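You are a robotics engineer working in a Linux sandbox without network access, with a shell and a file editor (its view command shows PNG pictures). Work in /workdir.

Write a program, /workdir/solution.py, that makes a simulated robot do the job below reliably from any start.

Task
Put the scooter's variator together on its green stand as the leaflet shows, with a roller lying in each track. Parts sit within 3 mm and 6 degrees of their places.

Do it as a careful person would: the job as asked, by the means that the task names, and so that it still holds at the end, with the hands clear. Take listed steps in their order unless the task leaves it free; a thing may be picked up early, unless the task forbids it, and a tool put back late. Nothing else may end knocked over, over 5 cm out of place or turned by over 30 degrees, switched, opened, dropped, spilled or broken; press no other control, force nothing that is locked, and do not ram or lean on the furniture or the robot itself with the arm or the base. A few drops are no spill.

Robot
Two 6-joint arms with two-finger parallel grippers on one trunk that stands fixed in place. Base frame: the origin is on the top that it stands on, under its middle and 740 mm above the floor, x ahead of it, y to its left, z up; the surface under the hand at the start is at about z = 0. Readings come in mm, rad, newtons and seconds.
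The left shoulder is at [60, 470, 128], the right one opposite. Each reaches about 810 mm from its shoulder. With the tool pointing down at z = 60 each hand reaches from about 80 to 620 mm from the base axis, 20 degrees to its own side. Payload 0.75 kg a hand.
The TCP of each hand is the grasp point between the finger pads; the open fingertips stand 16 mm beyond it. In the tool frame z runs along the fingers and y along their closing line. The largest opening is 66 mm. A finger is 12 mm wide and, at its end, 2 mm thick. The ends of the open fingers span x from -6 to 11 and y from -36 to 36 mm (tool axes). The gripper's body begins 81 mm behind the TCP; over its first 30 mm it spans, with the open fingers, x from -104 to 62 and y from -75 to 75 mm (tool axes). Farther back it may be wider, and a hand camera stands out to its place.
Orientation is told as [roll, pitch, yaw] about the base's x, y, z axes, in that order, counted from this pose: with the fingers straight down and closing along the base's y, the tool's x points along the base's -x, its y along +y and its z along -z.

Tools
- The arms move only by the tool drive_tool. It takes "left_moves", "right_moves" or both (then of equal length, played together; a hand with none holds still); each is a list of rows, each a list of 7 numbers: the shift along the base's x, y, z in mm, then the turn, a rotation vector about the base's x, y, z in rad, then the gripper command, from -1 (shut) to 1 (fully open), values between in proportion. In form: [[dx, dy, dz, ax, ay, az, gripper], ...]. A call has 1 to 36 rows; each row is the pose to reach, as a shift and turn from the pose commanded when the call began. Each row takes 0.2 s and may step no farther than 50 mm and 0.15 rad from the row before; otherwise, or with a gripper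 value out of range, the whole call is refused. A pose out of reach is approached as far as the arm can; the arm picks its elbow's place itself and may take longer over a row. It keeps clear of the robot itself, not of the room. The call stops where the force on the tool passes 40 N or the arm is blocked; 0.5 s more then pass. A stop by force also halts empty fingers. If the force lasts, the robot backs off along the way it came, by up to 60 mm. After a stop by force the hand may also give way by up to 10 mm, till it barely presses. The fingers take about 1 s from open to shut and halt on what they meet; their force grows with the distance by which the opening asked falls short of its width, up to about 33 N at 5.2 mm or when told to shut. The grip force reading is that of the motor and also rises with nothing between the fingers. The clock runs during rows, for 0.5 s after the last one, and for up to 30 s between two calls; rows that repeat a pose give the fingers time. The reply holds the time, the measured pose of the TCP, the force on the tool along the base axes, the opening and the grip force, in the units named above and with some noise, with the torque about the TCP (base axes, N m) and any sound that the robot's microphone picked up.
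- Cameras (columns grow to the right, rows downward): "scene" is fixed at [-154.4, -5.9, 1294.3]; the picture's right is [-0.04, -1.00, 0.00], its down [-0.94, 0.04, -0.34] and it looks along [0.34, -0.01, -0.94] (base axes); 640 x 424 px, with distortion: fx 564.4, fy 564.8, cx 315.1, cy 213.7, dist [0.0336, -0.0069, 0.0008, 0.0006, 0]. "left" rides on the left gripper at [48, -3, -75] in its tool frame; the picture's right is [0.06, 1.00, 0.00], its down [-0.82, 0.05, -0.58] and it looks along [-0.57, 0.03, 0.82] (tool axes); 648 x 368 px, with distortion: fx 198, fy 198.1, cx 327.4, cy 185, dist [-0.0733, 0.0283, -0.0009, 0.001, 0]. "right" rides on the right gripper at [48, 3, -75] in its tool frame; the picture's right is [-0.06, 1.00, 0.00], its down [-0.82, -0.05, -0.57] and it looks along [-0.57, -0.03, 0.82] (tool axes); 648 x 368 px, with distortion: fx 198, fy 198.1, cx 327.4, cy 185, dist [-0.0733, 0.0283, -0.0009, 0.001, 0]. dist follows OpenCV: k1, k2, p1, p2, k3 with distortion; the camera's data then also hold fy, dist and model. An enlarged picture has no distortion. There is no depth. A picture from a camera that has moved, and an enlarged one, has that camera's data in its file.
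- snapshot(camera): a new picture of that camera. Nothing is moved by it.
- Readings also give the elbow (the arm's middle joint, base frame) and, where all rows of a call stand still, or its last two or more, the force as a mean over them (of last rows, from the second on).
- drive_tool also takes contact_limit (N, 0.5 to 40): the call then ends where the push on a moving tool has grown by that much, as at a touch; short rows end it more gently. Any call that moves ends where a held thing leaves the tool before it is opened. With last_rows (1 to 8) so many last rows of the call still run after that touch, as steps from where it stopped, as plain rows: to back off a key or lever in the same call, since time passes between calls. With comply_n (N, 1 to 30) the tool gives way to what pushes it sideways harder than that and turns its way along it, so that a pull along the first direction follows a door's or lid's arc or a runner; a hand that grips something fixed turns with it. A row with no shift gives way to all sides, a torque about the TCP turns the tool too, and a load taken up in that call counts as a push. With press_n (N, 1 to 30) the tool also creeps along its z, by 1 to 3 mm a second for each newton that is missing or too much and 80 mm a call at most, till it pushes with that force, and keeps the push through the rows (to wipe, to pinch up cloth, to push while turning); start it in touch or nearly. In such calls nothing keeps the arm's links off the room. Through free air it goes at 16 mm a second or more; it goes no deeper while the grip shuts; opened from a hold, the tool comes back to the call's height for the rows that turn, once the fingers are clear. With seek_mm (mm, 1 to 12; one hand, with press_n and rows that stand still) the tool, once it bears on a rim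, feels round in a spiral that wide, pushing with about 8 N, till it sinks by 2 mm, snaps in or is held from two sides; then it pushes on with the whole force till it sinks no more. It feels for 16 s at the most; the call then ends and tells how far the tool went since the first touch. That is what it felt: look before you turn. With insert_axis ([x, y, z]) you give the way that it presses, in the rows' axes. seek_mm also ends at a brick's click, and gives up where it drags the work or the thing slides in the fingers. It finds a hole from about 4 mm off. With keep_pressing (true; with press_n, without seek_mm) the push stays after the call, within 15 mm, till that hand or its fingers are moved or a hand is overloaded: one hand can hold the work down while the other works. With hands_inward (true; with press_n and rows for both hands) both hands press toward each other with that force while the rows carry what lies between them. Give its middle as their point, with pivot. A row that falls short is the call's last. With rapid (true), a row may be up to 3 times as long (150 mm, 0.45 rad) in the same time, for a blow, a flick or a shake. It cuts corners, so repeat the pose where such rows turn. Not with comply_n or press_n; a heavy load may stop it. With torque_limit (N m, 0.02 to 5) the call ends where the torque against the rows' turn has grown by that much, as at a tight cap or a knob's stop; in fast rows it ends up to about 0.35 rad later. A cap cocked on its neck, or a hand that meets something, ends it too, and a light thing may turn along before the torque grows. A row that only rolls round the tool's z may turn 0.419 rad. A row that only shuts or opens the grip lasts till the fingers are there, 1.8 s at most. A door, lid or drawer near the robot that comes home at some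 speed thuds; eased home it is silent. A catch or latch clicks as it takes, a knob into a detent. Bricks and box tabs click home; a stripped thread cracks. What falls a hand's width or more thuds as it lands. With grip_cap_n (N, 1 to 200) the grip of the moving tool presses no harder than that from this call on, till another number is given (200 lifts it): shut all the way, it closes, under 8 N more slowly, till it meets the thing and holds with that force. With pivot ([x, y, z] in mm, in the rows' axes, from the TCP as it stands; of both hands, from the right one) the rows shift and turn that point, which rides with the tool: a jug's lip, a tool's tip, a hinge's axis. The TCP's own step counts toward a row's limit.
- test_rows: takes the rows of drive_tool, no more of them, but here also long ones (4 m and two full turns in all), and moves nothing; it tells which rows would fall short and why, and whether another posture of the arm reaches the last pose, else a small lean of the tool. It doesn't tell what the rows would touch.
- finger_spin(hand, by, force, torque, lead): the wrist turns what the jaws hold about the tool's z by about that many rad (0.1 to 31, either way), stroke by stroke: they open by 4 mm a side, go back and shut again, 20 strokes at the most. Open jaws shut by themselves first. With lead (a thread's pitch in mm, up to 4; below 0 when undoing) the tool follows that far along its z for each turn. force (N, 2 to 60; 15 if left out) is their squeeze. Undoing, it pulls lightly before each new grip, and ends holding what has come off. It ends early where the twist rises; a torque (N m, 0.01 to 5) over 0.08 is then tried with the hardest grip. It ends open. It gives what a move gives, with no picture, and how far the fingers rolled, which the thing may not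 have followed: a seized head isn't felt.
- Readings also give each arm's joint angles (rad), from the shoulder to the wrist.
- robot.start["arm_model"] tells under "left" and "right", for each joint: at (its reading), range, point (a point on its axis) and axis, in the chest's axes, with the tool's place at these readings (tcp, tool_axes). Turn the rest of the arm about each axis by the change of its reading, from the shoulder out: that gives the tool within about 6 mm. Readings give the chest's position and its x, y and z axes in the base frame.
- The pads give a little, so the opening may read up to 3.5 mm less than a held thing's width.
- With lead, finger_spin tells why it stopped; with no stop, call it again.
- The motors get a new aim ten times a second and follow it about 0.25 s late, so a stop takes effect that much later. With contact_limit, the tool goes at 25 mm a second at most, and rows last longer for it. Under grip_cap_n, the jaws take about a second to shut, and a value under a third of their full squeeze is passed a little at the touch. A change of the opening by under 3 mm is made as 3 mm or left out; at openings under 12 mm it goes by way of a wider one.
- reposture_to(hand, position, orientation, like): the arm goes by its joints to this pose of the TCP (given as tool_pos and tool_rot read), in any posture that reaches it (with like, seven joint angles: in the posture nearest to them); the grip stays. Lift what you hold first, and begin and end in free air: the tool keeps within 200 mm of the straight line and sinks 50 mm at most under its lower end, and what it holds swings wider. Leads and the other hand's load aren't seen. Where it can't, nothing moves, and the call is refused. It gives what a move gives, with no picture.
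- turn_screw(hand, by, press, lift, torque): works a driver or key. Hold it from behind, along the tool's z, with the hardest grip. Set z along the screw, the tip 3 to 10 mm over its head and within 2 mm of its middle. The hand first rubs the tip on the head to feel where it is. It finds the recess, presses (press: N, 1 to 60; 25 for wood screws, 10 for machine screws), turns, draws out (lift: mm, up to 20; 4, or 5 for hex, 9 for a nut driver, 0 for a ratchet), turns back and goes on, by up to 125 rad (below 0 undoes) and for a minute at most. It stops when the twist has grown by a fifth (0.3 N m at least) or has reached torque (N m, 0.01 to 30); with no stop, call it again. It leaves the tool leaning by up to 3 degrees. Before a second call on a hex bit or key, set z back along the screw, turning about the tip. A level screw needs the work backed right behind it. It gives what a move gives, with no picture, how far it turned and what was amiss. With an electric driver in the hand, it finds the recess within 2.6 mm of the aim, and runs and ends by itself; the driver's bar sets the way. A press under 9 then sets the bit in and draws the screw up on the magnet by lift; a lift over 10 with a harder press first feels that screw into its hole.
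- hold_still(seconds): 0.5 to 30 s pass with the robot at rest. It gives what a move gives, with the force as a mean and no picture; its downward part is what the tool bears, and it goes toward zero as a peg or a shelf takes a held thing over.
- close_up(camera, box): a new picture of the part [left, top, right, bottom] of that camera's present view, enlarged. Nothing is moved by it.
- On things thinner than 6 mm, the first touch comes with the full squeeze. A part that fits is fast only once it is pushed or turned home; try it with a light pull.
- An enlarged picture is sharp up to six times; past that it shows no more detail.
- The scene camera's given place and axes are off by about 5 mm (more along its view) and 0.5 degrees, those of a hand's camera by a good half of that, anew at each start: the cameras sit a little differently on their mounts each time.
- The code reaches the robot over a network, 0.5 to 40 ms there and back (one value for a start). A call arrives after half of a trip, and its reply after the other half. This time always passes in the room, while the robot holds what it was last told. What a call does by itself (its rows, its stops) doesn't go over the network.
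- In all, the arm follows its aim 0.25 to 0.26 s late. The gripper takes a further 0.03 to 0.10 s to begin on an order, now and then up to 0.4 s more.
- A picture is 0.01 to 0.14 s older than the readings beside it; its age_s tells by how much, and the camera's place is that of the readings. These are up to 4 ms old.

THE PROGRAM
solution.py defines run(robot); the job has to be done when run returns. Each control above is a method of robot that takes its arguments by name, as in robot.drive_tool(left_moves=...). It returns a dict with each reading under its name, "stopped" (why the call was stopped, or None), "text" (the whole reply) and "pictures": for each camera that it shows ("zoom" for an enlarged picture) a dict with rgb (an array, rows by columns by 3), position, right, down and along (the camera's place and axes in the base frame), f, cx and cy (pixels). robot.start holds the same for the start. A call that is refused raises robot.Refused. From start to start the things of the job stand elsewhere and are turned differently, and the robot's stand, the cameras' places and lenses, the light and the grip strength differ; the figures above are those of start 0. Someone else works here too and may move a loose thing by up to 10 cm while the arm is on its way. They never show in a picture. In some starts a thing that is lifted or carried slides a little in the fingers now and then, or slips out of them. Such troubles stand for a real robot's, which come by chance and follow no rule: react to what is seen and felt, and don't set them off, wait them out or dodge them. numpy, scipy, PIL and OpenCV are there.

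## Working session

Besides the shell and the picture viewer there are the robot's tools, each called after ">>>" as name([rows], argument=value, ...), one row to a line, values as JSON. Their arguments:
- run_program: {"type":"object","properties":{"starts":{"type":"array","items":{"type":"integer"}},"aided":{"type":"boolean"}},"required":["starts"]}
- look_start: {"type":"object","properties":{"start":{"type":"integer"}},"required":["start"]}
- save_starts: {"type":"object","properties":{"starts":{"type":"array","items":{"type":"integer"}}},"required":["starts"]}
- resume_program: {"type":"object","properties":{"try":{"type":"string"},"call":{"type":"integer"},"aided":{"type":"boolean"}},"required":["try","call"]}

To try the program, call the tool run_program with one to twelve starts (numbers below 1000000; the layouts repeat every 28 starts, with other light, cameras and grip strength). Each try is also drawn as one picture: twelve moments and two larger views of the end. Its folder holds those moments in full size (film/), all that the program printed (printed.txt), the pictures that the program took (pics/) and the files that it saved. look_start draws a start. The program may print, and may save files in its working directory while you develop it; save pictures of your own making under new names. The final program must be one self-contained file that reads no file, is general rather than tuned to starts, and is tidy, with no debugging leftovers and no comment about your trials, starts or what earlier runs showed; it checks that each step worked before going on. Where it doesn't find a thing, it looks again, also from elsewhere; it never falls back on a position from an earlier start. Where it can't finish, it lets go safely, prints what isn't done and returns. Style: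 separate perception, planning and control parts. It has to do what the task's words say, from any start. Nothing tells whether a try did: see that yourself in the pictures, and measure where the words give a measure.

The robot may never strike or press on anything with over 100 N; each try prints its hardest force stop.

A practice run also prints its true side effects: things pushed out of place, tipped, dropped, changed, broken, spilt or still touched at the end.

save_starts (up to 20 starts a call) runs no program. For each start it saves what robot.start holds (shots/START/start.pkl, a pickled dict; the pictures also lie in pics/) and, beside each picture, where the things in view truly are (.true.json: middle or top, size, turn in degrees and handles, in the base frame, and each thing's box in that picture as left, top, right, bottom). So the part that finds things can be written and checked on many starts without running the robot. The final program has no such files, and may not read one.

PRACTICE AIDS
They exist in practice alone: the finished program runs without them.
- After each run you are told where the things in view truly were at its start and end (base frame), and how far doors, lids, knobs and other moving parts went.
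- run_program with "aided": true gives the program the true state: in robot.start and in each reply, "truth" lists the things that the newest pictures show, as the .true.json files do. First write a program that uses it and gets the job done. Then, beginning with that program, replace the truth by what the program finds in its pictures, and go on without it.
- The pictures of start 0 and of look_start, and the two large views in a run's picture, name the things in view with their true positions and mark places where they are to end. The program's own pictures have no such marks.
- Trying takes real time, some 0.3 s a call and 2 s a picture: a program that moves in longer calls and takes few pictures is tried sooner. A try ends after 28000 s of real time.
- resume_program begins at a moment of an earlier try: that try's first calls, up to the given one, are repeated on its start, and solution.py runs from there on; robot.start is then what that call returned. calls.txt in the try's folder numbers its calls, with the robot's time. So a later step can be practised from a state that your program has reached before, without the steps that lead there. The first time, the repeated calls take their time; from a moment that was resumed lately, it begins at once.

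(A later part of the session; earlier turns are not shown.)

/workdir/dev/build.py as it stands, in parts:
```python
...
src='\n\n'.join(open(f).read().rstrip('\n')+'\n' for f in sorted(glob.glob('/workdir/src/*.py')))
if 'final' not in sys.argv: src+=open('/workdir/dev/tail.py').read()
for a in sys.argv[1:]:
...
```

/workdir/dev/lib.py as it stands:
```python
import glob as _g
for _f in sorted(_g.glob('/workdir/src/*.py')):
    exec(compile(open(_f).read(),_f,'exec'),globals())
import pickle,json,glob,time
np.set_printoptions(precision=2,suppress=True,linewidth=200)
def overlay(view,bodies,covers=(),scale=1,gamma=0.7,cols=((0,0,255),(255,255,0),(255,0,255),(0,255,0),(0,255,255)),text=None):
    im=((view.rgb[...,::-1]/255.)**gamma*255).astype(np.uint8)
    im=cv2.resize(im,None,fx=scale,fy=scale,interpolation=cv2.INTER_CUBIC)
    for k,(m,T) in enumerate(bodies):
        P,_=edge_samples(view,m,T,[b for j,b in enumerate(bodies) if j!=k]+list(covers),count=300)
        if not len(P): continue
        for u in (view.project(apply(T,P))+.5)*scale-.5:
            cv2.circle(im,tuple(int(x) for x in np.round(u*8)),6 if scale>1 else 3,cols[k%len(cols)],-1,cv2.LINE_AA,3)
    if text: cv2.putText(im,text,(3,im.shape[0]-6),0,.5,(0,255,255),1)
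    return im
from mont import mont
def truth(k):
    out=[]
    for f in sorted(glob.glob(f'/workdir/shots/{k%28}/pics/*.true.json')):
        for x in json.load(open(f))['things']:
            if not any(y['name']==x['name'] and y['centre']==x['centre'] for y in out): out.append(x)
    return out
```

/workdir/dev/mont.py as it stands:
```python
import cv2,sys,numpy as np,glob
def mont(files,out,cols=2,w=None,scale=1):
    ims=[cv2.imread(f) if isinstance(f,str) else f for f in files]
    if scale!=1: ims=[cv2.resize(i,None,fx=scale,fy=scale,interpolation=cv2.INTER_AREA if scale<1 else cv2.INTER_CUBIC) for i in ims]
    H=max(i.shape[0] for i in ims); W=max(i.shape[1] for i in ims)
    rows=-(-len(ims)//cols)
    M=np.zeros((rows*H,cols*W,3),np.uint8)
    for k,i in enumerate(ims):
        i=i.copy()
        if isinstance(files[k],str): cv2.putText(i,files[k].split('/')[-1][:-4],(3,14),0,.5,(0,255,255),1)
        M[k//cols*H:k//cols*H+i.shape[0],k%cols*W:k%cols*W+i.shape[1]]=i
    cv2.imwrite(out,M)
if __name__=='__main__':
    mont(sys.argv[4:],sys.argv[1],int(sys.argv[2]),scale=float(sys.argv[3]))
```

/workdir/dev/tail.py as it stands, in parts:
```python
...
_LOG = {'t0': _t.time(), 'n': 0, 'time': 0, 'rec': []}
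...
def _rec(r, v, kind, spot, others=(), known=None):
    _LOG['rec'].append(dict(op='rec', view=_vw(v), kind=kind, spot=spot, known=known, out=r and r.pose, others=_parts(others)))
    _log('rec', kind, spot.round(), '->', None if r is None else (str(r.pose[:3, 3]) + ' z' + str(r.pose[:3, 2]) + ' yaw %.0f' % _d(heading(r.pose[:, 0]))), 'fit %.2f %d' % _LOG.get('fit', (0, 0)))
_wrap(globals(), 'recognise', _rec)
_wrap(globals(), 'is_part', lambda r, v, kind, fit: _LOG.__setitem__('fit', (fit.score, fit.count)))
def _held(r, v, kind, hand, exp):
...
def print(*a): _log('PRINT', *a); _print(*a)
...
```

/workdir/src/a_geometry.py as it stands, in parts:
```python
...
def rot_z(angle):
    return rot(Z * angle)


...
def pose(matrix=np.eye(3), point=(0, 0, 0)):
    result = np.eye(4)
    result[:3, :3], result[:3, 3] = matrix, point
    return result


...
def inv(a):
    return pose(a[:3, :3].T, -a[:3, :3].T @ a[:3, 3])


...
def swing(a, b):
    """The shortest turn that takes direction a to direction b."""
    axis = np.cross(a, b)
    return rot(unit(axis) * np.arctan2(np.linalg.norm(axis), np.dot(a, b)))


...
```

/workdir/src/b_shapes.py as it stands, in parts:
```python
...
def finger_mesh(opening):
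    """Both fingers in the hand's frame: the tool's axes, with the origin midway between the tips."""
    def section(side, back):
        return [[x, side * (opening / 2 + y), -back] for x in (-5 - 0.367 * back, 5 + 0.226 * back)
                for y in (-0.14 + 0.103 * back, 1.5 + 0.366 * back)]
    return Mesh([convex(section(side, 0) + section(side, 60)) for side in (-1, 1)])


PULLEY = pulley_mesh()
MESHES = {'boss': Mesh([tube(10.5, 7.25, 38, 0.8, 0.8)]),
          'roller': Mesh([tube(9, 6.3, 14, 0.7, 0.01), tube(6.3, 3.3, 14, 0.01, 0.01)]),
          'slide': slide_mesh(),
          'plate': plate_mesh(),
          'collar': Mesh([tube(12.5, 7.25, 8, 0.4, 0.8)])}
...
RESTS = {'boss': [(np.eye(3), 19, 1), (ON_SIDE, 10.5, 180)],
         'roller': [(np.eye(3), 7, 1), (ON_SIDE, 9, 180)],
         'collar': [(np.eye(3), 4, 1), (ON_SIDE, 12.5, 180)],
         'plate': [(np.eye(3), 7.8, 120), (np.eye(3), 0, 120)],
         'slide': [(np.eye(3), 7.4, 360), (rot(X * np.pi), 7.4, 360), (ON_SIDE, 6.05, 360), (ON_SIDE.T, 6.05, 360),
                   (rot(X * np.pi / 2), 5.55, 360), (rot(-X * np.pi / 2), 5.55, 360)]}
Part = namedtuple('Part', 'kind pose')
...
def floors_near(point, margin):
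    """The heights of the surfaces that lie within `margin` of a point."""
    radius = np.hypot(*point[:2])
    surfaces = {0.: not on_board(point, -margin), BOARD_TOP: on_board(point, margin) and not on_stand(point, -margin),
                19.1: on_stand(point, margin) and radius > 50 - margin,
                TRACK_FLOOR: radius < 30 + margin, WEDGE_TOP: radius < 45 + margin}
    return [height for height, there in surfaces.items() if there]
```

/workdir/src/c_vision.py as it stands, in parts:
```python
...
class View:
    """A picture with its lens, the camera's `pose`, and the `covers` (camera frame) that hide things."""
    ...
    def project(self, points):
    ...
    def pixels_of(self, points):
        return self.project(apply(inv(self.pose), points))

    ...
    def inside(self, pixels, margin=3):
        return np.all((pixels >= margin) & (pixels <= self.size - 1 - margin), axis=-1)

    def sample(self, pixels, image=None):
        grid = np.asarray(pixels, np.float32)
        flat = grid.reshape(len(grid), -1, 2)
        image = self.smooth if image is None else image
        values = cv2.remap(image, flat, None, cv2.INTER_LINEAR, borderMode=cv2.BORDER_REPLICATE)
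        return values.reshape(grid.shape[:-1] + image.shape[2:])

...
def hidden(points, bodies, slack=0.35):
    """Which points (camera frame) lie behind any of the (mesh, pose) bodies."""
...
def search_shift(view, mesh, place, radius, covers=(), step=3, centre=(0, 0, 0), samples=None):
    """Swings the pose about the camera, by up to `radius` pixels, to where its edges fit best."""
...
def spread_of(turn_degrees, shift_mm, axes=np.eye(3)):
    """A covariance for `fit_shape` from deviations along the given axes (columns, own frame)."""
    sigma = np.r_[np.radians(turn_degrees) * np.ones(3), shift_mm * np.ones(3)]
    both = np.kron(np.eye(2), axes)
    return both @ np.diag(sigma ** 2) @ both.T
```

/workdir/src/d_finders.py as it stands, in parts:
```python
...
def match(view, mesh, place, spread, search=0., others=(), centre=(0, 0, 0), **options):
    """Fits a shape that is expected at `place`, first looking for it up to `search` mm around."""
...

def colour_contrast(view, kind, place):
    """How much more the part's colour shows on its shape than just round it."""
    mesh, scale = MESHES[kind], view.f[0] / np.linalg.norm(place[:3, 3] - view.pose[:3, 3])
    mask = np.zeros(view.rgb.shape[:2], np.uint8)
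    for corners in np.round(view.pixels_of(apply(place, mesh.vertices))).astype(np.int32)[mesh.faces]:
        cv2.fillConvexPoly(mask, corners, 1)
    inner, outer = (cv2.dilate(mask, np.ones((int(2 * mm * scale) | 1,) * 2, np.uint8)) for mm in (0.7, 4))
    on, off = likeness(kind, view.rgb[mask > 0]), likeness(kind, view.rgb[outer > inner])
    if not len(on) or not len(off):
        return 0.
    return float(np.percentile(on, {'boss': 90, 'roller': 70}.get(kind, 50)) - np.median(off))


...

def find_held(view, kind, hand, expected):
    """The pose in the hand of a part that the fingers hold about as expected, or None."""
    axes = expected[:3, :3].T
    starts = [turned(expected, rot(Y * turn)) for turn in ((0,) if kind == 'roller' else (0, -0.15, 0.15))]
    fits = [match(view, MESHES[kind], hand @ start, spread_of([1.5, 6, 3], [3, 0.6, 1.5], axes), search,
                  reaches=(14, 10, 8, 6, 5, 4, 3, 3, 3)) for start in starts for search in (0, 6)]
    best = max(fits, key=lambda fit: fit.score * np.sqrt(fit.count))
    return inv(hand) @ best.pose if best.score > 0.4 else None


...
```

```bash
cd /workdir; cut -c1-190 runs/013_start3/log.txt; echo; cut -c1-190 runs/013_start0/log.txt | tail -42
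```

```text
  4     3 sight right True 0.62 771 miss [ 324.9  -172.13   -1.48] [ 0.87 -0.72 -1.69] left [0.   0.   0.02]
  6     7 sight right True 0.77 662 miss [-0.08  1.89  3.1 ] [ 1.1   1.26 -0.13] left [ 0.01  0.03 -0.15]
  7     7 fingers 0.97 [ 44.91   4.16 -89.8 ]
  9    11 sight right True 0.74 718 miss [-0.63  0.32  0.38] [ 0.12  0.66 -0.08] left [ 0.11  0.04 -0.31]
 11    18 sight right True 0.74 748 miss [-0.84 -0.68  0.42] [ 0.55  0.1  -0.03] left [ 0.21  0.07 -0.22]
 14    24 rec plate [114. 109.  20.] -> None fit 0.16 642
 14    24 rec boss [114. 109.  20.] -> None fit 0.27 197
 15    24 rec plate [-130.  161.   20.] -> None fit 0.17 705
 15    24 rec boss [-130.  161.   20.] -> None fit 0.27 286
 16    24 rec plate [ 34. 273.  20.] -> None fit 0.16 829
 16    24 rec boss [ 34. 273.  20.] -> None fit 0.28 290
 17    24 rec roller [-44. 263.  14.] -> [-40.39 262.92  15.32] z[-0.47  0.88  0.02] yaw 116 fit 0.65 393
 18    24 rec roller [-117.  263.   14.] -> [-117.75  264.08   17.98] z[ 0.86  0.51 -0.  ] yaw -165 fit 0.66 329
 19    24 rec roller [-136.  173.   14.] -> [-136.67  180.56    1.24] z[-0.84  0.55 -0.03] yaw -91 fit 0.58 385
 20    24 rec roller [130.  76.  14.] -> None fit 0.23 346
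 20    24 rec boss [130.  76.  14.] -> None fit 0.19 348
 21    24 rec roller [112.  80.  14.] -> None fit 0.27 335
 21    24 rec boss [112.  80.  14.] -> None fit 0.18 340
 22    24 rec roller [-98.  67.  14.] -> [-98.37  61.2   18.19] z[ 0.69  0.71 -0.11] yaw -147 fit 0.48 109
 23    24 rec collar [130.  77.  14.] -> None fit 0.24 303
 23    24 rec boss [130.  77.  14.] -> None fit 0.19 321
 24    24 rec collar [111.  76.  14.] -> None fit 0.23 296
 24    24 rec boss [111.  76.  14.] -> None fit 0.21 335
 25    24 rec slide [118. 113.  14.] -> [116.29 112.35  16.04] z[-0.01 -0.01  1.  ] yaw -167 fit 0.81 299
 26    24 rec slide [125.  78.  14.] -> None fit 0.29 189
 26    24 rec boss [125.  78.  14.] -> None fit 0.20 372
 27    24 rec slide [ 34. 275.  14.] -> [ 37.47 279.12  15.62] z[-0.   -0.02  1.  ] yaw 42 fit 0.79 265
 28    24 rec slide [-185.   73.   14.] -> None fit 0.43 50
 28    24 rec boss [-185.   73.   14.] -> [-174.63   67.71   19.19] z[-0.  0.  1.] yaw -3 fit 0.76 163
 29    24 rec slide [126. 261.  14.] -> [130.75 264.65  15.47] z[-0.   -0.01  1.  ] yaw 25 fit 0.77 204
 32    33 rec roller [-103.  -50.   14.] -> [-103.63  -48.26   17.46] z[0.54 0.84 0.01] yaw 63 fit 0.70 364
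 33    33 rec roller [119.  68.  14.] -> None fit 0.30 395
 34    33 rec roller [126.  82.  14.] -> [117.97  76.96  22.58] z[ 0.77  0.61 -0.2 ] yaw -129 fit 0.45 411
 37    36 rec plate [ -18. -215.   20.] -> [ -17.32 -214.18   17.2 ] z[-0.02 -0.    1.  ] yaw 0 fit 0.74 659
 38    36 rec collar [ -42. -134.   14.] -> [ -42.16 -135.82   21.85] z[-0.65  0.75  0.11] yaw 136 fit 0.45 311
 41    44 sight left True 0.77 608 miss [-3.84 -0.47 -0.76] [-0.47  0.2  -1.51] left [-0.   -0.03  0.02]
 42    44 fingers 0.92 [ 42.84  -2.24 -91.45]
 44    47 sight left True 0.81 523 miss [1.19 0.85 1.12] [ 0.01 -0.08  0.08] left [-0.04 -0.06 -0.12]
 45    47 PLAN boss right lean 0 open 32 cost 0.12 tips [-174.67   67.76   30.69] spot None way 1
 47    56  down [ 0.76 -0.64  0.7 ] bias [ 0.   2.  -0.9  0.  -0.6  0. ]
 48    56 rec boss [-175.   68.   19.] -> [-173.99   67.85   18.34] z[0.   0.01 1.  ] yaw -3 fit 0.80 802
 49    56 PLAN boss right lean 0 open 32 cost 0.01 tips [-173.99   67.94   29.84] spot None way 1
 49    56  align [ 0.08 -0.82  1.55] [ 0.2  -0.22  0.48]
 50    59  lower [-0.07 -0.71 -0.54] tips z 29.3 F [-1.0, -1.4, -1.5]
 51    60  grip 0.0 -> 19.9
 53    66  down [ 1.51 -1.57 -1.2 ] bias [ 0.   1.  -2.5  0.   1.2  0. ]
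 54    66 held boss [-0.48  0.08 10.76] d[-0.48  0.08 -0.74] turn[-0.36  0.18 -0.13] w 19.9 best 0.84
 55    66 sight right True 0.78 516 miss [ 0.4  -0.37  0.27] [-0.1   0.28 -0.01] left [-0.17  0.22 -0.17]
 60    76  align [0.22 0.3  5.37] [ 0.39  0.75 -0.06]
 61    78  lower [ 0.44  0.11 -0.4 ] tips z 107.6 F [-0.1, -0.6, -1.5]
 62    82  lower [ 0.09 -0.11  0.41] tips z 56.1 F [-1.1, -1.0, -1.7]
 63    83  grip 25.0 -> 24.8
 65    85 seat boss True [0.23 0.05 1.02] [-0.19 -0.13 -1.36] best 0.88 n 480
 66    85 PLAN roller right lean 0 open 25 cost 0.23 tips [-103.65  -48.28   20.46] spot None way 2
 67    90  down [2.23 0.15 0.52] bias [ 0.  -0.5  0.7  0.3 -0.1  0.2]
 68    90 rec roller [-104.  -48.   17.] -> None fit 0.16 621
 68    90 PRINT Setback: a roller is not where it was
 72    95 rec roller [11. 24. 14.] -> [-8.82  1.78 53.99] z[-0.74  0.68  0.03] yaw 140 fit 0.47 270
 75    98 rec roller [-138. -142.   14.] -> [-145.15 -145.76    7.8 ] z[0. 0. 1.] yaw -2 fit 0.72 424
 76    98 PLAN roller right lean -40 open 29 cost 0.87 tips [-144.63 -147.96    5.13] spot [  25.13 -125.36    9.2 ] way 1
 77   104  down [ 1.25 -1.67  0.33] bias [ 0.  -2.8  0.8  0.3 -3.6 -2.4]
 78   104 rec roller [-145. -146.    8.] -> [-144.49 -146.64    7.8 ] z[-0.   -0.01  1.  ] yaw -2 fit 0.64 1039
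 79   104 PLAN roller right lean -40 open 29 cost 0.72 tips [-143.97 -148.82    5.11] spot [  25.13 -125.36    9.2 ] way 1
 80   107  align [ 0.36 -0.15 -0.22] [-0.89  0.22  0.27]
 81   109  lower [ 0.74 -0.55 -0.27] tips z 4.8 F [0.4, 3.5, 0.4]
 82   110  grip 0.0 -> 16.5
 84   118  down [ 0.48  1.22 -0.07] bias [ 0.  -5.8  2.1 -3.  -5.7  0.8]
 85   118 held roller [-0.6  -0.02 -3.78] d[-0.6  -0.02 -0.28] turn[ 1.09 -1.17 -0.95] w 16.5 best 0.58
 86   120  lower [0.37 0.37 2.09] tips z 16.8 F [-0.3, -0.3, 2.6]
 87   120  grip 25.0 -> 24.5
 89   122 PLAN roller right lean 0 open 25 cost 0.22 tips [  25.55 -125.14   22.7 ] spot None way 1
 90   128  down [ 3.37 -0.01  1.47] bias [ 0.  -3.4  3.1 -3.   1.1  0.8]
 91   128 rec roller [  26. -125.   20.] -> [  25.59 -124.3    19.01] z[-0.49  0.87  0.01] yaw 42 fit 0.79 370
 92   128 PLAN roller right lean 0 open 25 cost 0.01 tips [  25.6  -124.31   22.01] spot None way 1
 93   131  down [-0.1  -2.94 -1.  ] bias [ 0.  -3.3  0.2 -3.   1.2  0.8]
 94   133  down [ 0.08 -1.36  1.11] bias [ 0.  -0.6 -0.3 -3.  -0.9  0.8]
 95   135  align [ 0.86 -0.05  1.07] [ 0.32 -0.24 -0.12]
 96   138  lower [ 0.55 -0.68  0.36] tips z 22.4 F [0.6, 0.1, -0.6]
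 97   139  grip 0.0 -> 12.9
 99   144  down [-1.15  0.52 -0.63] bias [ 0.  -0.7 -1.8 -1.4  1.8 -1.2]
100   144 held roller [0.36 0.13 2.92] d[ 0.36  0.13 -0.08] turn[-0.84  6.99  0.83] w 12.8 best 0.84
101   144 sight right True 0.80 505 miss [ 0.61 -0.2   0.46] [ 0.09 -0.03 -0.04] left [-0.32  0.09 -0.28]
105   152  align [-0.37  0.2   2.72] [-0.42 -0.48 -0.04]
106   154  lower [ 1.09  0.13 -0.55] tips z 59.6 F [2.5, 0.9, -0.9]
107   155  lower [0.95 0.1  0.18] tips z 59.2 F [1.4, 1.3, -1.0]
108   156  grip 18.0 -> 17.9
110   158 seat roller True [-0.28  0.57  0.45] [  0.11  -0.09 -11.75] best 0.89 n 381
111   158 PLAN roller right lean 0 open 25 cost 0.20 tips [-98.14  61.43  21.17] spot None way 2
112   165  down [ 0.52 -0.21  0.19] bias [ 0.  -1.4 -0.4 -0.9 -1.3 -1.8]
113   165 rec roller [-98.  61.  18.] -> [-96.87  59.27  20.66] z[ 0.73  0.68 -0.02] yaw -141 fit 0.60 598
114   165 PLAN roller right lean 0 open 25 cost 0.08 tips [-96.84  59.3   23.66] spot None way 1
115   168  down [ 1.65 -0.97  0.69] bias [ 0.   0.3 -0.9 -0.9 -1.6 -1.8]
116   170  align [0.64 0.37 0.85] [0.42 0.24 0.16]
117   172  lower [ 0.9   0.27 -0.44] tips z 23.2 F [0.3, 0.8, -0.3]
118   173  grip 0.0 -> 0.0
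119   174  grip 25.0 -> 25.0
119   174 PRINT Setback: the fingers missed a roller
121   176 PLAN roller right lean 0 open 25 cost 0.06 tips [-96.84  59.3   23.66] spot None way 1
122   178  down [ 1.39 -0.21 -0.17] bias [ 0.  -1.5  1.2  0.2 -2.  -1. ]
123   178 rec roller [-97.  59.  21.] -> None fit 0.31 374
123   178 PRINT Setback: a roller is not where it was
127   183 rec roller [-97.  61.  14.] -> [-95.07  62.39  17.61] z[-0.67  0.74 -0.02] yaw -72 fit 0.67 414
128   183 PLAN roller right lean 0 open 25 cost 0.07 tips [-95.1   62.43  20.61] spot None way 1
129   186  down [ 1.28 -1.81  0.59] bias [ 0.   1.4 -1.5  0.2 -2.  -1. ]
130   186 rec roller [-95.  62.  18.] -> [-94.61  62.49  17.94] z[-0.68  0.73 -0.  ] yaw 35 fit 0.87 375
131   186 PLAN roller right lean 0 open 25 cost 0.02 tips [-94.61  62.49  20.94] spot None way 1
132   189  align [-0.14  0.95  0.39] [ 0.03 -0.39  0.13]
133   191  lower [0.19 1.09 0.26] tips z 21.2 F [2.0, 3.2, 0.1]
134   192  grip 0.0 -> 12.8
136   197  down [ 2.21  0.45 -0.55] bias [ 0.  -2.7  3.3 -1.2 -1.   1. ]
137   197 held roller [0.81 0.08 3.06] d[0.81 0.08 0.06] turn[-0.13  2.67 -0.05] w 12.8 best 0.94
138   197 sight right True 0.81 493 miss [ 0.21 -0.05  0.16] [-0.13  0.07  0.  ] left [-0.1   0.05 -0.11]
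140   201  align [ 0.   -0.31  2.4 ] [0.   0.28 0.15]
141   203  lower [-0.19 -0.86  0.16] tips z 60.4 F [1.5, 0.5, -1.9]
142   204  lower [ 0.11 -0.42  1.07] tips z 60.1 F [0.1, 0.0, -0.9]
143   205  grip 18.0 -> 17.9
145   207 seat roller True [-1.16  0.54 -0.32] [-0.01  0.18  1.19] best 0.89 n 350
146   207 PLAN roller right lean 20 open 25 cost 0.49 tips [-137.29  179.74    4.06] spot None way 1
147   210  down [-1.54 -0.78 -0.27] bias [ 0.  -2.1  1.9  1.5 -1.9 -3.2]
148   210 rec roller [-137.  181.    1.] -> [-134.5   177.42    8.17] z[-0.86  0.52 -0.01] yaw -44 fit 0.82 381
149   210 PLAN roller right lean 0 open 25 cost 0.08 tips [-134.52  177.43   11.17] spot None way 1
150   214  down [-0.29  1.03  0.25] bias [ 0.  -1.6  1.8  1.5  1.1 -3.2]
151   214 rec roller [-135.  177.    8.] -> [-134.45  177.79    8.51] z[-0.86  0.52 -0.01] yaw -56 fit 0.92 375
152   214 PLAN roller right lean 0 open 25 cost 0.01 tips [-134.46  177.8    11.51] spot None way 1
152   214  align [-0.35  0.67 -0.09] [0.31 0.06 0.01]
153   217  lower [-0.65 -0.53  0.43] tips z 11.9 F [-0.3, -3.9, -1.3]
154   218  grip 0.0 -> 12.8
156   224  down [ 0.55  1.2  -0.37] bias [ 0.  -5.2  6.1  1.5 -0.5 -3.2]
157   224 held roller [-0.96  0.07  3.57] d[-0.96  0.07  0.57] turn[-0.22 -2.49  0.02] w 12.8 best 0.91
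158   224 sight right True 0.77 478 miss [ 0.33 -0.11 -0.06] [-0.2  -0.07 -0.07] left [-0.21  0.11  0.05]
159   226  align [-0.23  0.11  2.22] [-0.49  0.07  0.05]
160   228  lower [-0.51 -0.06  0.71] tips z 61.5 F [-1.9, -1.8, -2.6]
161   229  lower [-0.26 -0.32  0.78] tips z 59.8 F [0.3, -0.9, -3.0]
162   230  grip 18.0 -> 17.3
164   231 seat roller True [-0.32  0.52 -0.36] [ 0.07  0.48 -0.69] best 0.89 n 382
165   231 PLAN roller right lean -10 open 25 cost 0.38 tips [117.8   76.04  19.2 ] spot [  24.7  -125.86    9.2 ] way 2
166   235  down [-1.83 -0.53  1.75] bias [ 0.  -5.2  5.4  0.9 -6.3 -2.7]
167   235 rec roller [118.  77.  23.] -> None fit 0.29 620
167   235 PRINT Setback: a roller is not where it was
167   235 PRINT Not done: a pose is out of the right arm's reach
168   240 END real 375

 24    23 rec collar [135.  71.  14.] -> [127.63  66.89  13.99] z[-0.    0.01  1.  ] yaw -4 fit 0.83 435
 25    23 rec slide [ 38. 136.  14.] -> [ 38.51 134.85  16.16] z[-0.   -0.01  1.  ] yaw -132 fit 0.85 299
 26    23 rec slide [-76. 138.  14.] -> None fit 0.34 190
 26    23 rec boss [-76. 138.  14.] -> None fit 0.14 382
 27    23 rec boss [194.  48.  30.] -> None fit 0.34 289
 30    30 rec plate [ -19. -198.   20.] -> [ -16.41 -212.51   20.77] z[-0.   -0.01  1.  ] yaw 1 fit 0.55 393
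 31    30 rec slide [ -22. -134.   14.] -> None fit 0.41 191
 31    30 rec boss [ -22. -134.   14.] -> [ -25.44 -134.42   28.93] z[ 0.   -0.01  1.  ] yaw -3 fit 0.79 509
 32    30 rec slide [ 182. -216.   14.] -> None fit 0.32 173
 35    34 rec slide [-205. -371.   14.] -> None fit 0.26 190
 38    42 sight left True 0.80 620 miss [ 1.76 -2.84  5.58] [-1.08 -0.12  1.03] left [ 0. -0.  0.]
 39    42 fingers 0.94 [ 39.84  -4.1  -84.86]
 41    44 sight left True 0.83 526 miss [ 5.21  3.12 -2.37] [0.4  0.29 0.16] left [-0.19 -0.08 -0.07]
 43    47 leaflet (array([201., -34.]), np.float64(-3.2000000000000015))
 45    47 rec slide [172. 225.  14.] -> [174.81 223.95   7.92] z[-0.01 -0.    1.  ] yaw 157 fit 0.81 267
 46    47 rec slide [133. 218.  14.] -> [136.76 217.12  16.8 ] z[-0.01 -0.01  1.  ] yaw -14 fit 0.87 269
 47    47 PLAN boss right lean 0 open 32 cost 0.09 tips [ -25.43 -134.57   40.43] spot None way 1
 49    56  down [-0.05 -1.42 -1.03] bias [ 0.  -1.  -1.4  0.  -0.9  0. ]
 50    56 rec boss [ -25. -134.   29.] -> None fit 0.22 548
 50    56 PRINT Setback: a boss is not where it was
 54    59 rec boss [-13. -38.  20.] -> None fit 0.31 213
 55    59 rec boss [19. 26. 20.] -> None fit 0.38 152
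 56    59 rec boss [-189.   20.   14.] -> None fit 0.14 235
 57    59 rec boss [28. 35. 14.] -> None fit 0.41 210
 58    59 rec boss [ 9. 19. 14.] -> None fit 0.34 196
 59    59 rec boss [30. 37. 14.] -> None fit 0.31 205
 60    59 rec boss [ 8. 45. 14.] -> [-8.88  9.11 65.05] z[-0.95  0.31 -0.  ] yaw -103 fit 0.46 131
 61    59 PLAN boss right lean 40 open 32 cost 1.11 tips [-15.29  11.22  62.37] spot [   0.14 -121.51    9.2 ] way 1
 62    68  down [ 0.99 -0.86  1.55] bias [ 0.  -0.7  0.2  0.  -5.4 -0.2]
 63    68 rec boss [-9.  9. 65.] -> [13.5  10.01 67.1 ] z[0.47 0.88 0.02] yaw 55 fit 0.56 162
 64    68 test_rows right hand would fall short: row 35 (row 35: the arm can't take that pose from this posture; short by 8.0 mm and 0.087 rad; another posture of the arm reaches the last po
 65    68 test_rows right hand would fall short: row 35 (row 35: the arm can't take that pose from this posture; short by 8.0 mm and 0.087 rad; another posture of the arm reaches the last po
 66    68 PLAN boss right lean -40 open 32 cost 1.72 tips [11.21  5.75 66.22] spot [   0.14 -121.51    9.2 ] way 2
 67    76  down [2.63 0.13 2.68] bias [  0.    1.5   0.3  13.3   2.6 -16.6]
 68    76 rec boss [13. 10. 67.] -> None fit 0.26 381
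 68    76 PRINT Setback: a boss is not where it was
 72    84 rec boss [ 2. 10. 20.] -> [-5.7   0.59 54.17] z[-0.5   0.87 -0.01] yaw -64 fit 0.47 158
 72    84 PRINT Setback: there is no way to take a boss
 73    86 PRINT Setback: there is no way to take a boss
 74    87 PRINT Setback: there is no way to take a boss
 75    88 PRINT Not done: there is no way to take a boss
 76    91 END real 165
```

```bash
cd /workdir/dev; cat > replay.py <<'E'
from lib import *
import sys,os
def load(run):
    R=pickle.load(open(f'/workdir/runs/{run}/rec.pkl','rb'))
    for r in R: r['run']=run
    return R
def view_of(r):
    d=r['view']; f=glob.glob(f"/workdir/runs/{r['run']}/pics/{d['n']:03d}_*.png")[0]
    P=d['pose']; v=View(dict(rgb=cv2.imread(f)[...,::-1].copy(),f=d['f'][0],fy=d['f'][1],cx=d['centre'][0],cy=d['centre'][1],dist=d['dist'],position=P[:3,3],right=P[:3,0],down=P[:3,1],along=P[:3,2]))
    v.covers=[(finger_mesh(d['width']),d['hic'])]; return v
def M(kind): return PULLEY if kind=='pulley' else MESHES[kind]
def others_of(r): return [(M(k),T) for k,T in r.get('others',[])]
def draw(r,v=None,out='same',text=''):
    v=v or view_of(r); out=r['out'] if isinstance(out,str) else out
    b=[(M(r['kind']),inv(v.pose)@out)] if out is not None and 'kind' in r else []
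    im=overlay(v,b,v.covers+[(m,inv(v.pose)@T) for m,T in others_of(r)],text=f"{r['run']} {r['view']['n']} {r['op']} {r.get('kind')} {text}")
    if 'spot' in r: cv2.drawMarker(im,tuple(int(x) for x in v.pixels_of(r['spot'])),(255,0,255),cv2.MARKER_CROSS,10)
    return im
if __name__=='__main__':
    ims=[]
    for a in sys.argv[1:]:
        run,ns=a.split(':'); R=load(run)
        for n in map(int,ns.split(',')):
            rs=[r for r in R if r['view']['n']==n]; r=next((r for r in rs if r['out'] is not None),rs[0]); ims.append(draw(r))
    mont(ims,'/tmp/a.png',3,scale=0.8)
E
python replay.py 013_start3:19,22,23,34,38,68,72,113,123,167,100 013_start0:50,30,60,63
```

```text
Traceback (most recent call last):
  File "/workdir/dev/replay.py", line 24, in <module>
    rs=[r for r in R if r['view']['n']==n]; r=next((r for r in rs if r['out'] is not None),rs[0]); ims.append(draw(r))
                                                                                                              ~~~~^^^
  File "/workdir/dev/replay.py", line 14, in draw
    v=v or view_of(r); out=r['out'] if isinstance(out,str) else out
           ~~~~~~~^^^
  File "/workdir/dev/replay.py", line 8, in view_of
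    d=r['view']; f=glob.glob(f"/workdir/runs/{r['run']}/pics/{d['n']:03d}_*.png")[0]
                   ~~~~~~~~~~~~~~~~~~~~~~~~~~~~~~~~~~~~~~~~~~~~~~~~~~~~~~~~~~~~~~^^^
IndexError: list index out of range
```

View /tmp/a.png

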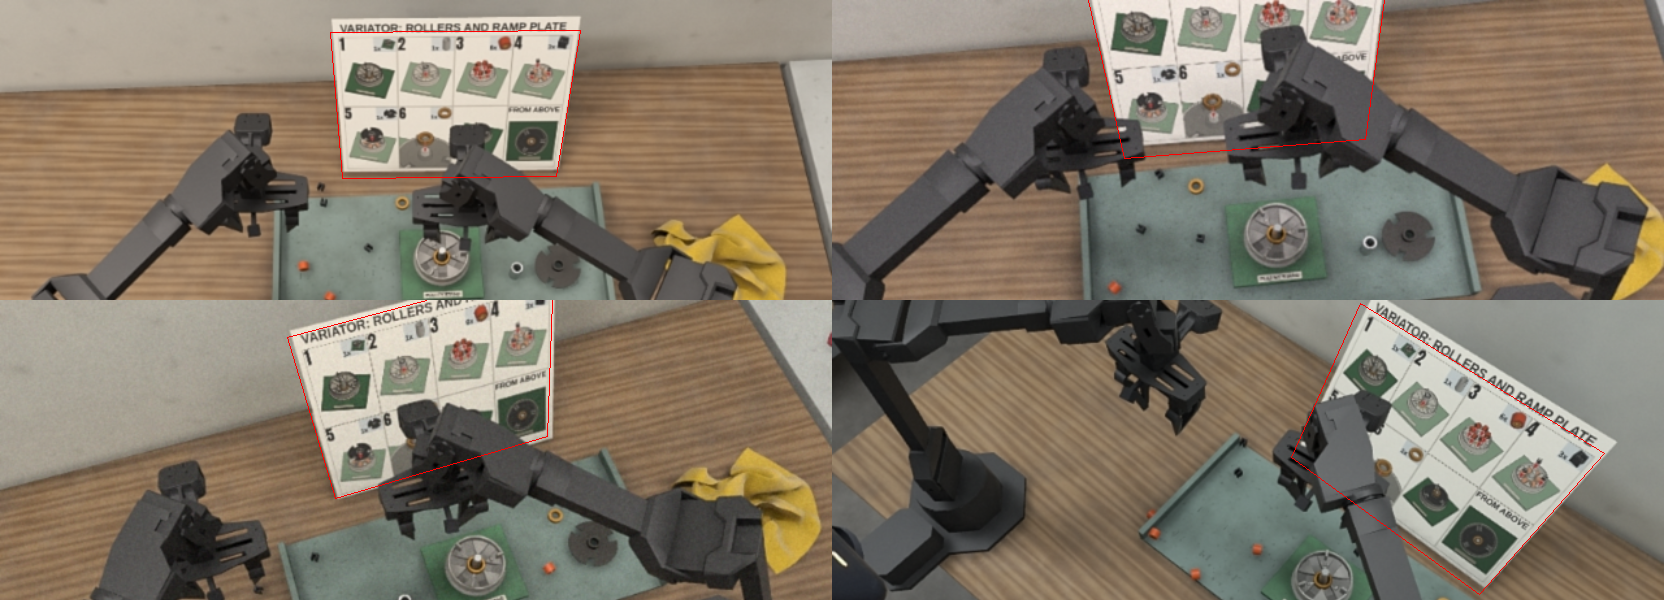

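```bash
cd /workdir; ls runs/013_start3/pics/*.png | xargs -n1 basename | tr '\n' ' '; sed -n 40,60p runs/013_start3/calls.txt
```

```text
000_left.png 000_right.png 000_scene.png 003_right.png 004_zoom.png 007_zoom.png 008_zoom.png 010_zoom.png 013_zoom.png 016_zoom.png 017_zoom.png 018_zoom.png 019_zoom.png 020_zoom.png 021_zoom.png 022_zoom.png 023_zoom.png 024_zoom.png 025_zoom.png 026_zoom.png 027_zoom.png 028_zoom.png 029_zoom.png 030_zoom.png 032_zoom.png 033_zoom.png 035_zoom.png 036_zoom.png 037_zoom.png 038_zoom.png 041_zoom.png 042_zoom.png 043_zoom.png 047_zoom.png 048_zoom.png 050_zoom.png 055_zoom.png 063_zoom.png 064_zoom.png 077_zoom.png 081_zoom.png 085_zoom.png 086_zoom.png 088_zoom.png 089_zoom.png 093_zoom.png 102_zoom.png 109_zoom.png 120_zoom.png 121_zoom.png 131_zoom.png 135_zoom.png 146_zoom.png 149_zoom.png 150_zoom.png 154_zoom.png 162_zoom.png 163_zoom.png 170_zoom.png 174_zoom.png 177_zoom.png 184_zoom.png 185_zoom.png 191_zoom.png 194_zoom.png 40 44.3 s drive_tool
41 44.4 s close_up
42 44.5 s close_up
43 46.9 s drive_tool
44 46.9 s close_up
45 47.5 s test_rows
46 51.6 s drive_tool
47 55.6 s drive_tool
48 55.6 s close_up
49 56.5 s test_rows
50 59.2 s drive_tool
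51 60.2 s drive_tool
52 61.5 s drive_tool
53 65.6 s drive_tool
54 65.6 s close_up
55 65.9 s close_up
56 67.9 s drive_tool
57 69.8 s drive_tool
58 71.8 s drive_tool
59 73.7 s drive_tool
60 75.7 s drive_tool
```

```bash
cd /workdir/dev; python - <<'E'
s=open('replay.py').read()
s=s.replace("""f=glob.glob(f"/workdir/runs/{r['run']}/pics/{d['n']:03d}_*.png")[0]""","f=pics(r['run'])[d['n']]")
s=s.replace("def view_of","""import functools
@functools.lru_cache(None)
def pics(run):
    calls=[int(l.split()[0]) for l in open(f'/workdir/runs/{run}/calls.txt') if l.split()[-1] in('close_up','snapshot')]
    fs=sorted((f for f in glob.glob(f'/workdir/runs/{run}/pics/*.png') if not os.path.basename(f).startswith('000')),key=lambda f:int(os.path.basename(f).split('_')[0]))
    assert len(fs)==len(calls),(len(fs),len(calls))
    return dict(zip(calls,fs))
def view_of""")
open('replay.py','w').write(s)
E
python replay.py 013_start3:19,22,23,34,38,68,72,113,123,167,100 013_start0:50,30,60,63
```

```text
(no output)
```

View /tmp/a.png

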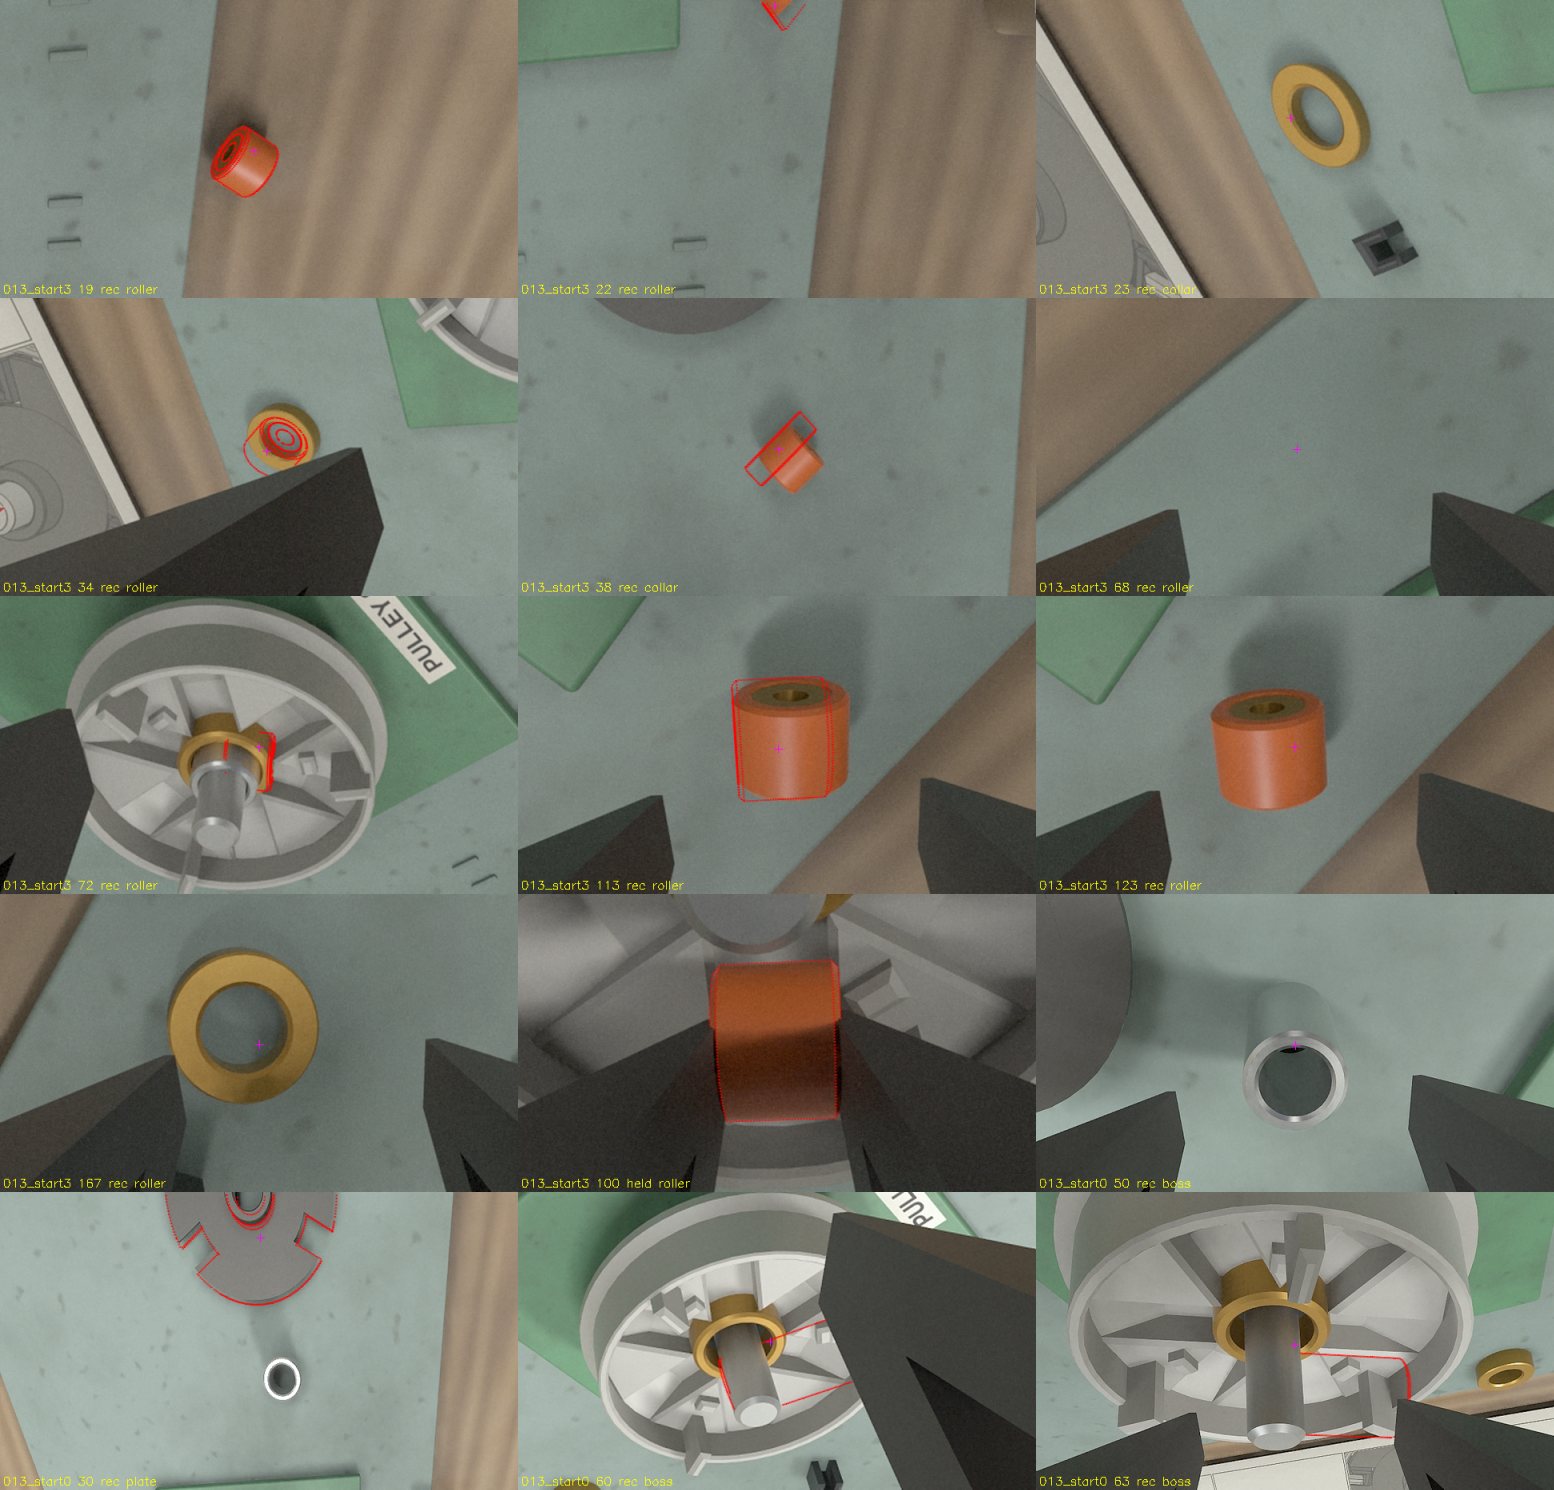

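```bash
cd /workdir; python - <<'E'
s=open('src/d_finders.py').read()
i=s.index("def colour_contrast"); j=s.index("def find_held")
s=s[:i]+'''def colour_fit(view, kind, place, covers):
    """How well the part's colour fills its shape and ends at its outline, up to 1; 0 if it is not that part's."""
    mesh, seen = MESHES[kind], inv(view.pose) @ place
    distance, steps = np.linalg.norm(seen[:3, 3]), np.linspace(-1, 1, 35) * (mesh.radius + 4)
    grid = np.stack(np.meshgrid(steps, steps, [distance]), -1).reshape(-1, 3) @ swing(Z, seen[:3, 3]).T
    pixels = view.project(grid)
    on = hidden(3 * grid, [(mesh, seen)])
    near, around = (cv2.dilate(on.reshape(35, 35).astype(np.uint8), np.ones((n, n), np.uint8)).ravel() for n in (3, 7))
    framed = view.inside(pixels) & ~hidden(grid, view.covers)
    if framed[on].mean() < 0.8:
        return 0.
    shown = framed & ~hidden(grid * (1 - 5 / distance), covers)
    on, off = on & shown, (around > near) & framed
    if on.sum() < 20:
        return 0.
    red, green, blue = np.log(view.sample(pixels, view.rgb) + 8.).T
    if kind == 'boss':
        return 0.8 * (np.percentile(blue[on], 93) > np.median(blue[off]) and np.percentile((red - blue)[on], 10) < 0.3)
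    orange = np.mean((red - green > 0.9 * (green - blue))[on]) > 0.25
    if kind in ('roller', 'collar') and orange != (kind == 'roller'):
        return 0.
    value = red - blue if kind in ('roller', 'collar') else -(red + green) / 2
    inner, outer = np.median(value[on]), np.median(value[off])
    level = (inner + outer) / 2
    return float(np.mean(value[on] > level) - np.mean(value[off] > level)) if inner - outer > 0.17 else 0.


def recognise(view, kind, spot, others=(), known=None):
    """The part of this kind that rests near a spot (or still has about its `known` pose), or None."""
    mesh, to_camera, eye = MESHES[kind], inv(view.pose), view.pose[:3, 3]
    covers = view.covers + [(shape, to_camera @ at) for shape, at in others]
    scale = view.f[0] / np.linalg.norm(spot - eye)
    radius = {'roller': 9, 'slide': 9, 'collar': 14}.get(kind, 22) * scale
    reaches = [max(round(mm * scale), 3) for mm in (2.5, 2, 1.5, 1.2, 0.9, 0.6, 0.4, 0, 0)]

    def at_height(point, height):
        return eye + (point - eye) * (height - eye[2]) / (point[2] - eye[2])

    def located(place):
        found, quality = search_shift(view, mesh, to_camera @ place, radius, covers, max(round(scale), 3))
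        return quality, pose(place[:3, :3], at_height((view.pose @ found)[:3, 3], place[2, 3]))

    def refined(place, tilt, sink):
        spread = spread_of([tilt, tilt, 15], [8, 8, sink], place[:3, :3].T)
        return match(view, mesh, place, spread, others=others, reaches=reaches)
    guesses = []
    for (matrix, lift, span), floor in product(RESTS[kind], floors_near(spot, 25)):
        for yaw in np.radians(np.arange(0, span, {'slide': 20, 'roller': 15}.get(kind, 10))):
            quality, place = located(pose(rot_z(yaw) @ matrix, at_height(spot, floor + lift)))
            if floor in floors_near(place[:3, 3], 7):
                guesses.append((quality, place))
    guesses = sorted(guesses, key=lambda guess: -guess[0])[:24 if kind == 'slide' else 8]
    fits = [refined(place, 1, 0.6) for _, place in guesses + ([] if known is None else [located(known)])]
    rated = []
    for fit in sorted(fits, key=lambda fit: (0.35 - fit.score) * np.sqrt(fit.count))[:4]:
        leaning = refined(fit.pose, 8, 2) if fit.score > 0.3 else fit
        fit = leaning if leaning.score > fit.score + 0.06 else fit
        colour = colour_fit(view, kind, fit.pose, covers) if fit.score > 0.45 else 0
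        rated.append(((fit.score - 0.35) * np.sqrt(fit.count) * colour, colour, fit))
    _, colour, fit = max(rated, key=lambda entry: entry[0], default=(0, 0, None))
    return Part(kind, fit.pose) if is_part(colour, fit) else None


def is_part(colour, fit):
    return colour > 0.5 and fit.score + 0.5 * colour > 0.95


'''+s[j:]
open('src/d_finders.py','w').write(s)
s=open('dev/tail.py').read()
s=s.replace("lambda r, v, kind, fit: _LOG.__setitem__('fit', (fit.score, fit.count))","lambda r, c, fit: _LOG.__setitem__('fit', (fit.score, fit.count, c) if fit else (0, 0, 0))").replace("'fit %.2f %d' % _LOG.get('fit', (0, 0))","'fit %.2f %d col %.2f' % _LOG['fit']")
open('dev/tail.py','w').write(s)
E
cd dev; cat > t_rerec.py <<'E'
from replay import *
import lib
KN={'pulley boss':'boss','roller weight':'roller','slide piece':'slide','thrust collar':'collar','ramp plate':'plate'}
last={}
_ip=lib.is_part
def ip(c,f): last['c'],last['f']=c,f; return _ip(c,f)
lib.is_part=ip
ims=[]; quiet='-q' in sys.argv
for run in [a for a in sys.argv[1:] if a[0]!='-']:
    k=int(run.split('start')[1]); tr=truth(k); C=np.array([x for x in tr if x['name']=='variator pulley'][0]['centre'])*[1,1,0]
    tr=[(KN[x['name']],np.array(x['centre'])-C) for x in tr if x['name'] in KN]
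    for r in load(run):
        if r['op']!='rec': continue
        v=view_of(r); t=time.time(); p=recognise(v,r['kind'],r['spot'],others_of(r),r['known']); t=time.time()-t
        d=min(np.linalg.norm((c-r['spot'])[:2]) for kk,c in tr if kk==r['kind']); exp=d<(25 if r['kind'] in('boss','plate') else 13) or r['known'] is not None
        f=last['f']; s=f"{run} {r['view']['n']} {r['kind']} {'H' if r['known'] is not None else ' '} exp {int(exp)} got {int(p is not None)} sc {f.score if f else 0:.2f} n {f.count if f else 0} col {last['c']:.2f} t {t:.1f}"
        if exp!=(p is not None): s+=' <<<<'; ims.append(draw(r,v,f.pose if f else None,'%.2f %.2f'%(f.score if f else 0,last['c'])))
        if exp!=(p is not None) or (not quiet and (exp or last['c']>0)): print(s,'' if p is None else p.pose[:3,3])
if ims: mont(ims[:15],'/tmp/a.png',3,scale=0.7)
E
OMP_NUM_THREADS=1 python t_rerec.py 013_start3 013_start0
```

```text
013_start3 17 roller   exp 1 got 1 sc 0.66 n 387 col 0.98 t 0.2 [-40.35 264.52  12.84]
013_start3 18 roller   exp 1 got 1 sc 0.65 n 329 col 0.85 t 0.2 [-117.72  264.     18.11]
013_start3 19 roller   exp 1 got 1 sc 0.56 n 379 col 0.87 t 0.2 [-134.63  178.19    8.1 ]
013_start3 22 roller   exp 1 got 0 sc 0.41 n 146 col 0.00 t 0.2 <<<< 
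013_start3 23 collar   exp 1 got 1 sc 0.78 n 409 col 0.95 t 0.2 [120.81  77.1   13.47]
013_start3 24 collar   exp 1 got 1 sc 0.78 n 408 col 0.95 t 0.1 [120.83  77.13  13.45]
013_start3 25 slide   exp 1 got 1 sc 0.81 n 302 col 0.92 t 0.4 [116.16 112.32  16.29]
013_start3 27 slide   exp 1 got 1 sc 0.79 n 265 col 0.87 t 0.3 [ 37.74 279.83  14.59]
013_start3 28 boss   exp 1 got 0 sc 0.77 n 165 col 0.00 t 0.1 <<<< 
013_start3 29 slide   exp 1 got 1 sc 0.77 n 203 col 0.98 t 0.4 [130.39 264.23  16.14]
013_start3 32 roller   exp 1 got 1 sc 0.70 n 364 col 0.98 t 0.2 [-103.58  -48.27   17.73]
013_start3 37 plate   exp 1 got 1 sc 0.75 n 652 col 0.95 t 0.3 [ -17.34 -214.18   17.18]
013_start3 48 boss H exp 1 got 1 sc 0.81 n 803 col 0.80 t 0.2 [-173.99   67.85   18.36]
013_start3 68 roller H exp 1 got 0 sc 0.58 n 598 col 0.00 t 0.3 <<<< 
013_start3 75 roller   exp 0 got 1 sc 0.72 n 425 col 1.00 t 0.2 <<<< [-145.26 -145.75    7.5 ]
013_start3 78 roller H exp 1 got 1 sc 0.65 n 1041 col 1.00 t 0.4 [-144.5  -146.64    7.79]
013_start3 91 roller H exp 1 got 1 sc 0.79 n 370 col 0.99 t 0.3 [  25.59 -124.31   19.01]
013_start3 113 roller H exp 1 got 1 sc 0.63 n 750 col 0.92 t 0.4 [-98.    57.84  19.73]
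013_start3 123 roller H exp 1 got 1 sc 0.74 n 744 col 0.98 t 0.4 [-94.33  62.56  18.07]
013_start3 127 roller   exp 1 got 1 sc 0.77 n 352 col 0.94 t 0.2 [-95.69  63.07  17.64]
013_start3 130 roller H exp 1 got 1 sc 0.86 n 375 col 0.99 t 0.4 [-94.61  62.49  17.93]
013_start3 148 roller H exp 1 got 1 sc 0.69 n 708 col 1.00 t 0.4 [-134.48  177.44    8.13]
013_start3 151 roller H exp 1 got 1 sc 0.91 n 376 col 0.99 t 0.3 [-134.43  177.8     8.45]
013_start3 167 roller H exp 1 got 0 sc 0.38 n 1021 col 0.00 t 0.3 <<<< 
013_start0 16 roller   exp 1 got 1 sc 0.62 n 335 col 0.97 t 0.2 [-57.12 209.16  15.5 ]
013_start0 17 roller   exp 1 got 1 sc 0.64 n 302 col 0.94 t 0.2 [  6.05 254.4   18.32]
013_start0 18 roller   exp 1 got 1 sc 0.69 n 393 col 0.98 t 0.2 [-96.32 259.4   17.52]
013_start0 19 roller   exp 1 got 1 sc 0.69 n 378 col 0.90 t 0.2 [-199.76   33.36    9.37]
013_start0 20 roller   exp 1 got 1 sc 0.62 n 373 col 0.97 t 0.2 [-111.79   22.12   17.27]
013_start0 23 roller   exp 1 got 0 sc 0.75 n 188 col 0.00 t 0.2 <<<< 
013_start0 24 collar   exp 1 got 1 sc 0.82 n 436 col 0.96 t 0.2 [127.79  66.99  13.69]
013_start0 25 slide   exp 1 got 1 sc 0.85 n 298 col 0.89 t 0.4 [ 38.45 134.72  16.4 ]
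013_start0 30 plate   exp 1 got 0 sc 0.60 n 393 col 0.00 t 0.2 <<<< 
013_start0 31 boss   exp 1 got 1 sc 0.79 n 508 col 0.80 t 0.2 [ -25.35 -134.28   28.74]
013_start0 45 slide   exp 1 got 1 sc 0.82 n 268 col 0.96 t 0.5 [174.98 223.94   7.66]
013_start0 46 slide   exp 1 got 1 sc 0.86 n 268 col 0.98 t 0.5 [136.8  217.12  16.73]
013_start0 50 boss H exp 1 got 1 sc 0.85 n 810 col 0.80 t 0.2 [ -24.06 -134.72   28.99]
013_start0 55 boss   exp 0 got 0 sc 0.49 n 162 col 0.80 t 0.3 
013_start0 59 boss   exp 0 got 0 sc 0.50 n 230 col 0.80 t 0.3 
013_start0 60 boss   exp 0 got 1 sc 0.75 n 155 col 0.80 t 0.3 <<<< [-5.12 15.97 55.77]
013_start0 63 boss H exp 1 got 0 sc 0.47 n 79 col 0.80 t 0.4 <<<< 
013_start0 68 boss H exp 1 got 0 sc 0.38 n 235 col 0.00 t 0.4 <<<< 
013_start0 72 boss   exp 0 got 0 sc 0.46 n 203 col 0.80 t 0.3 
```

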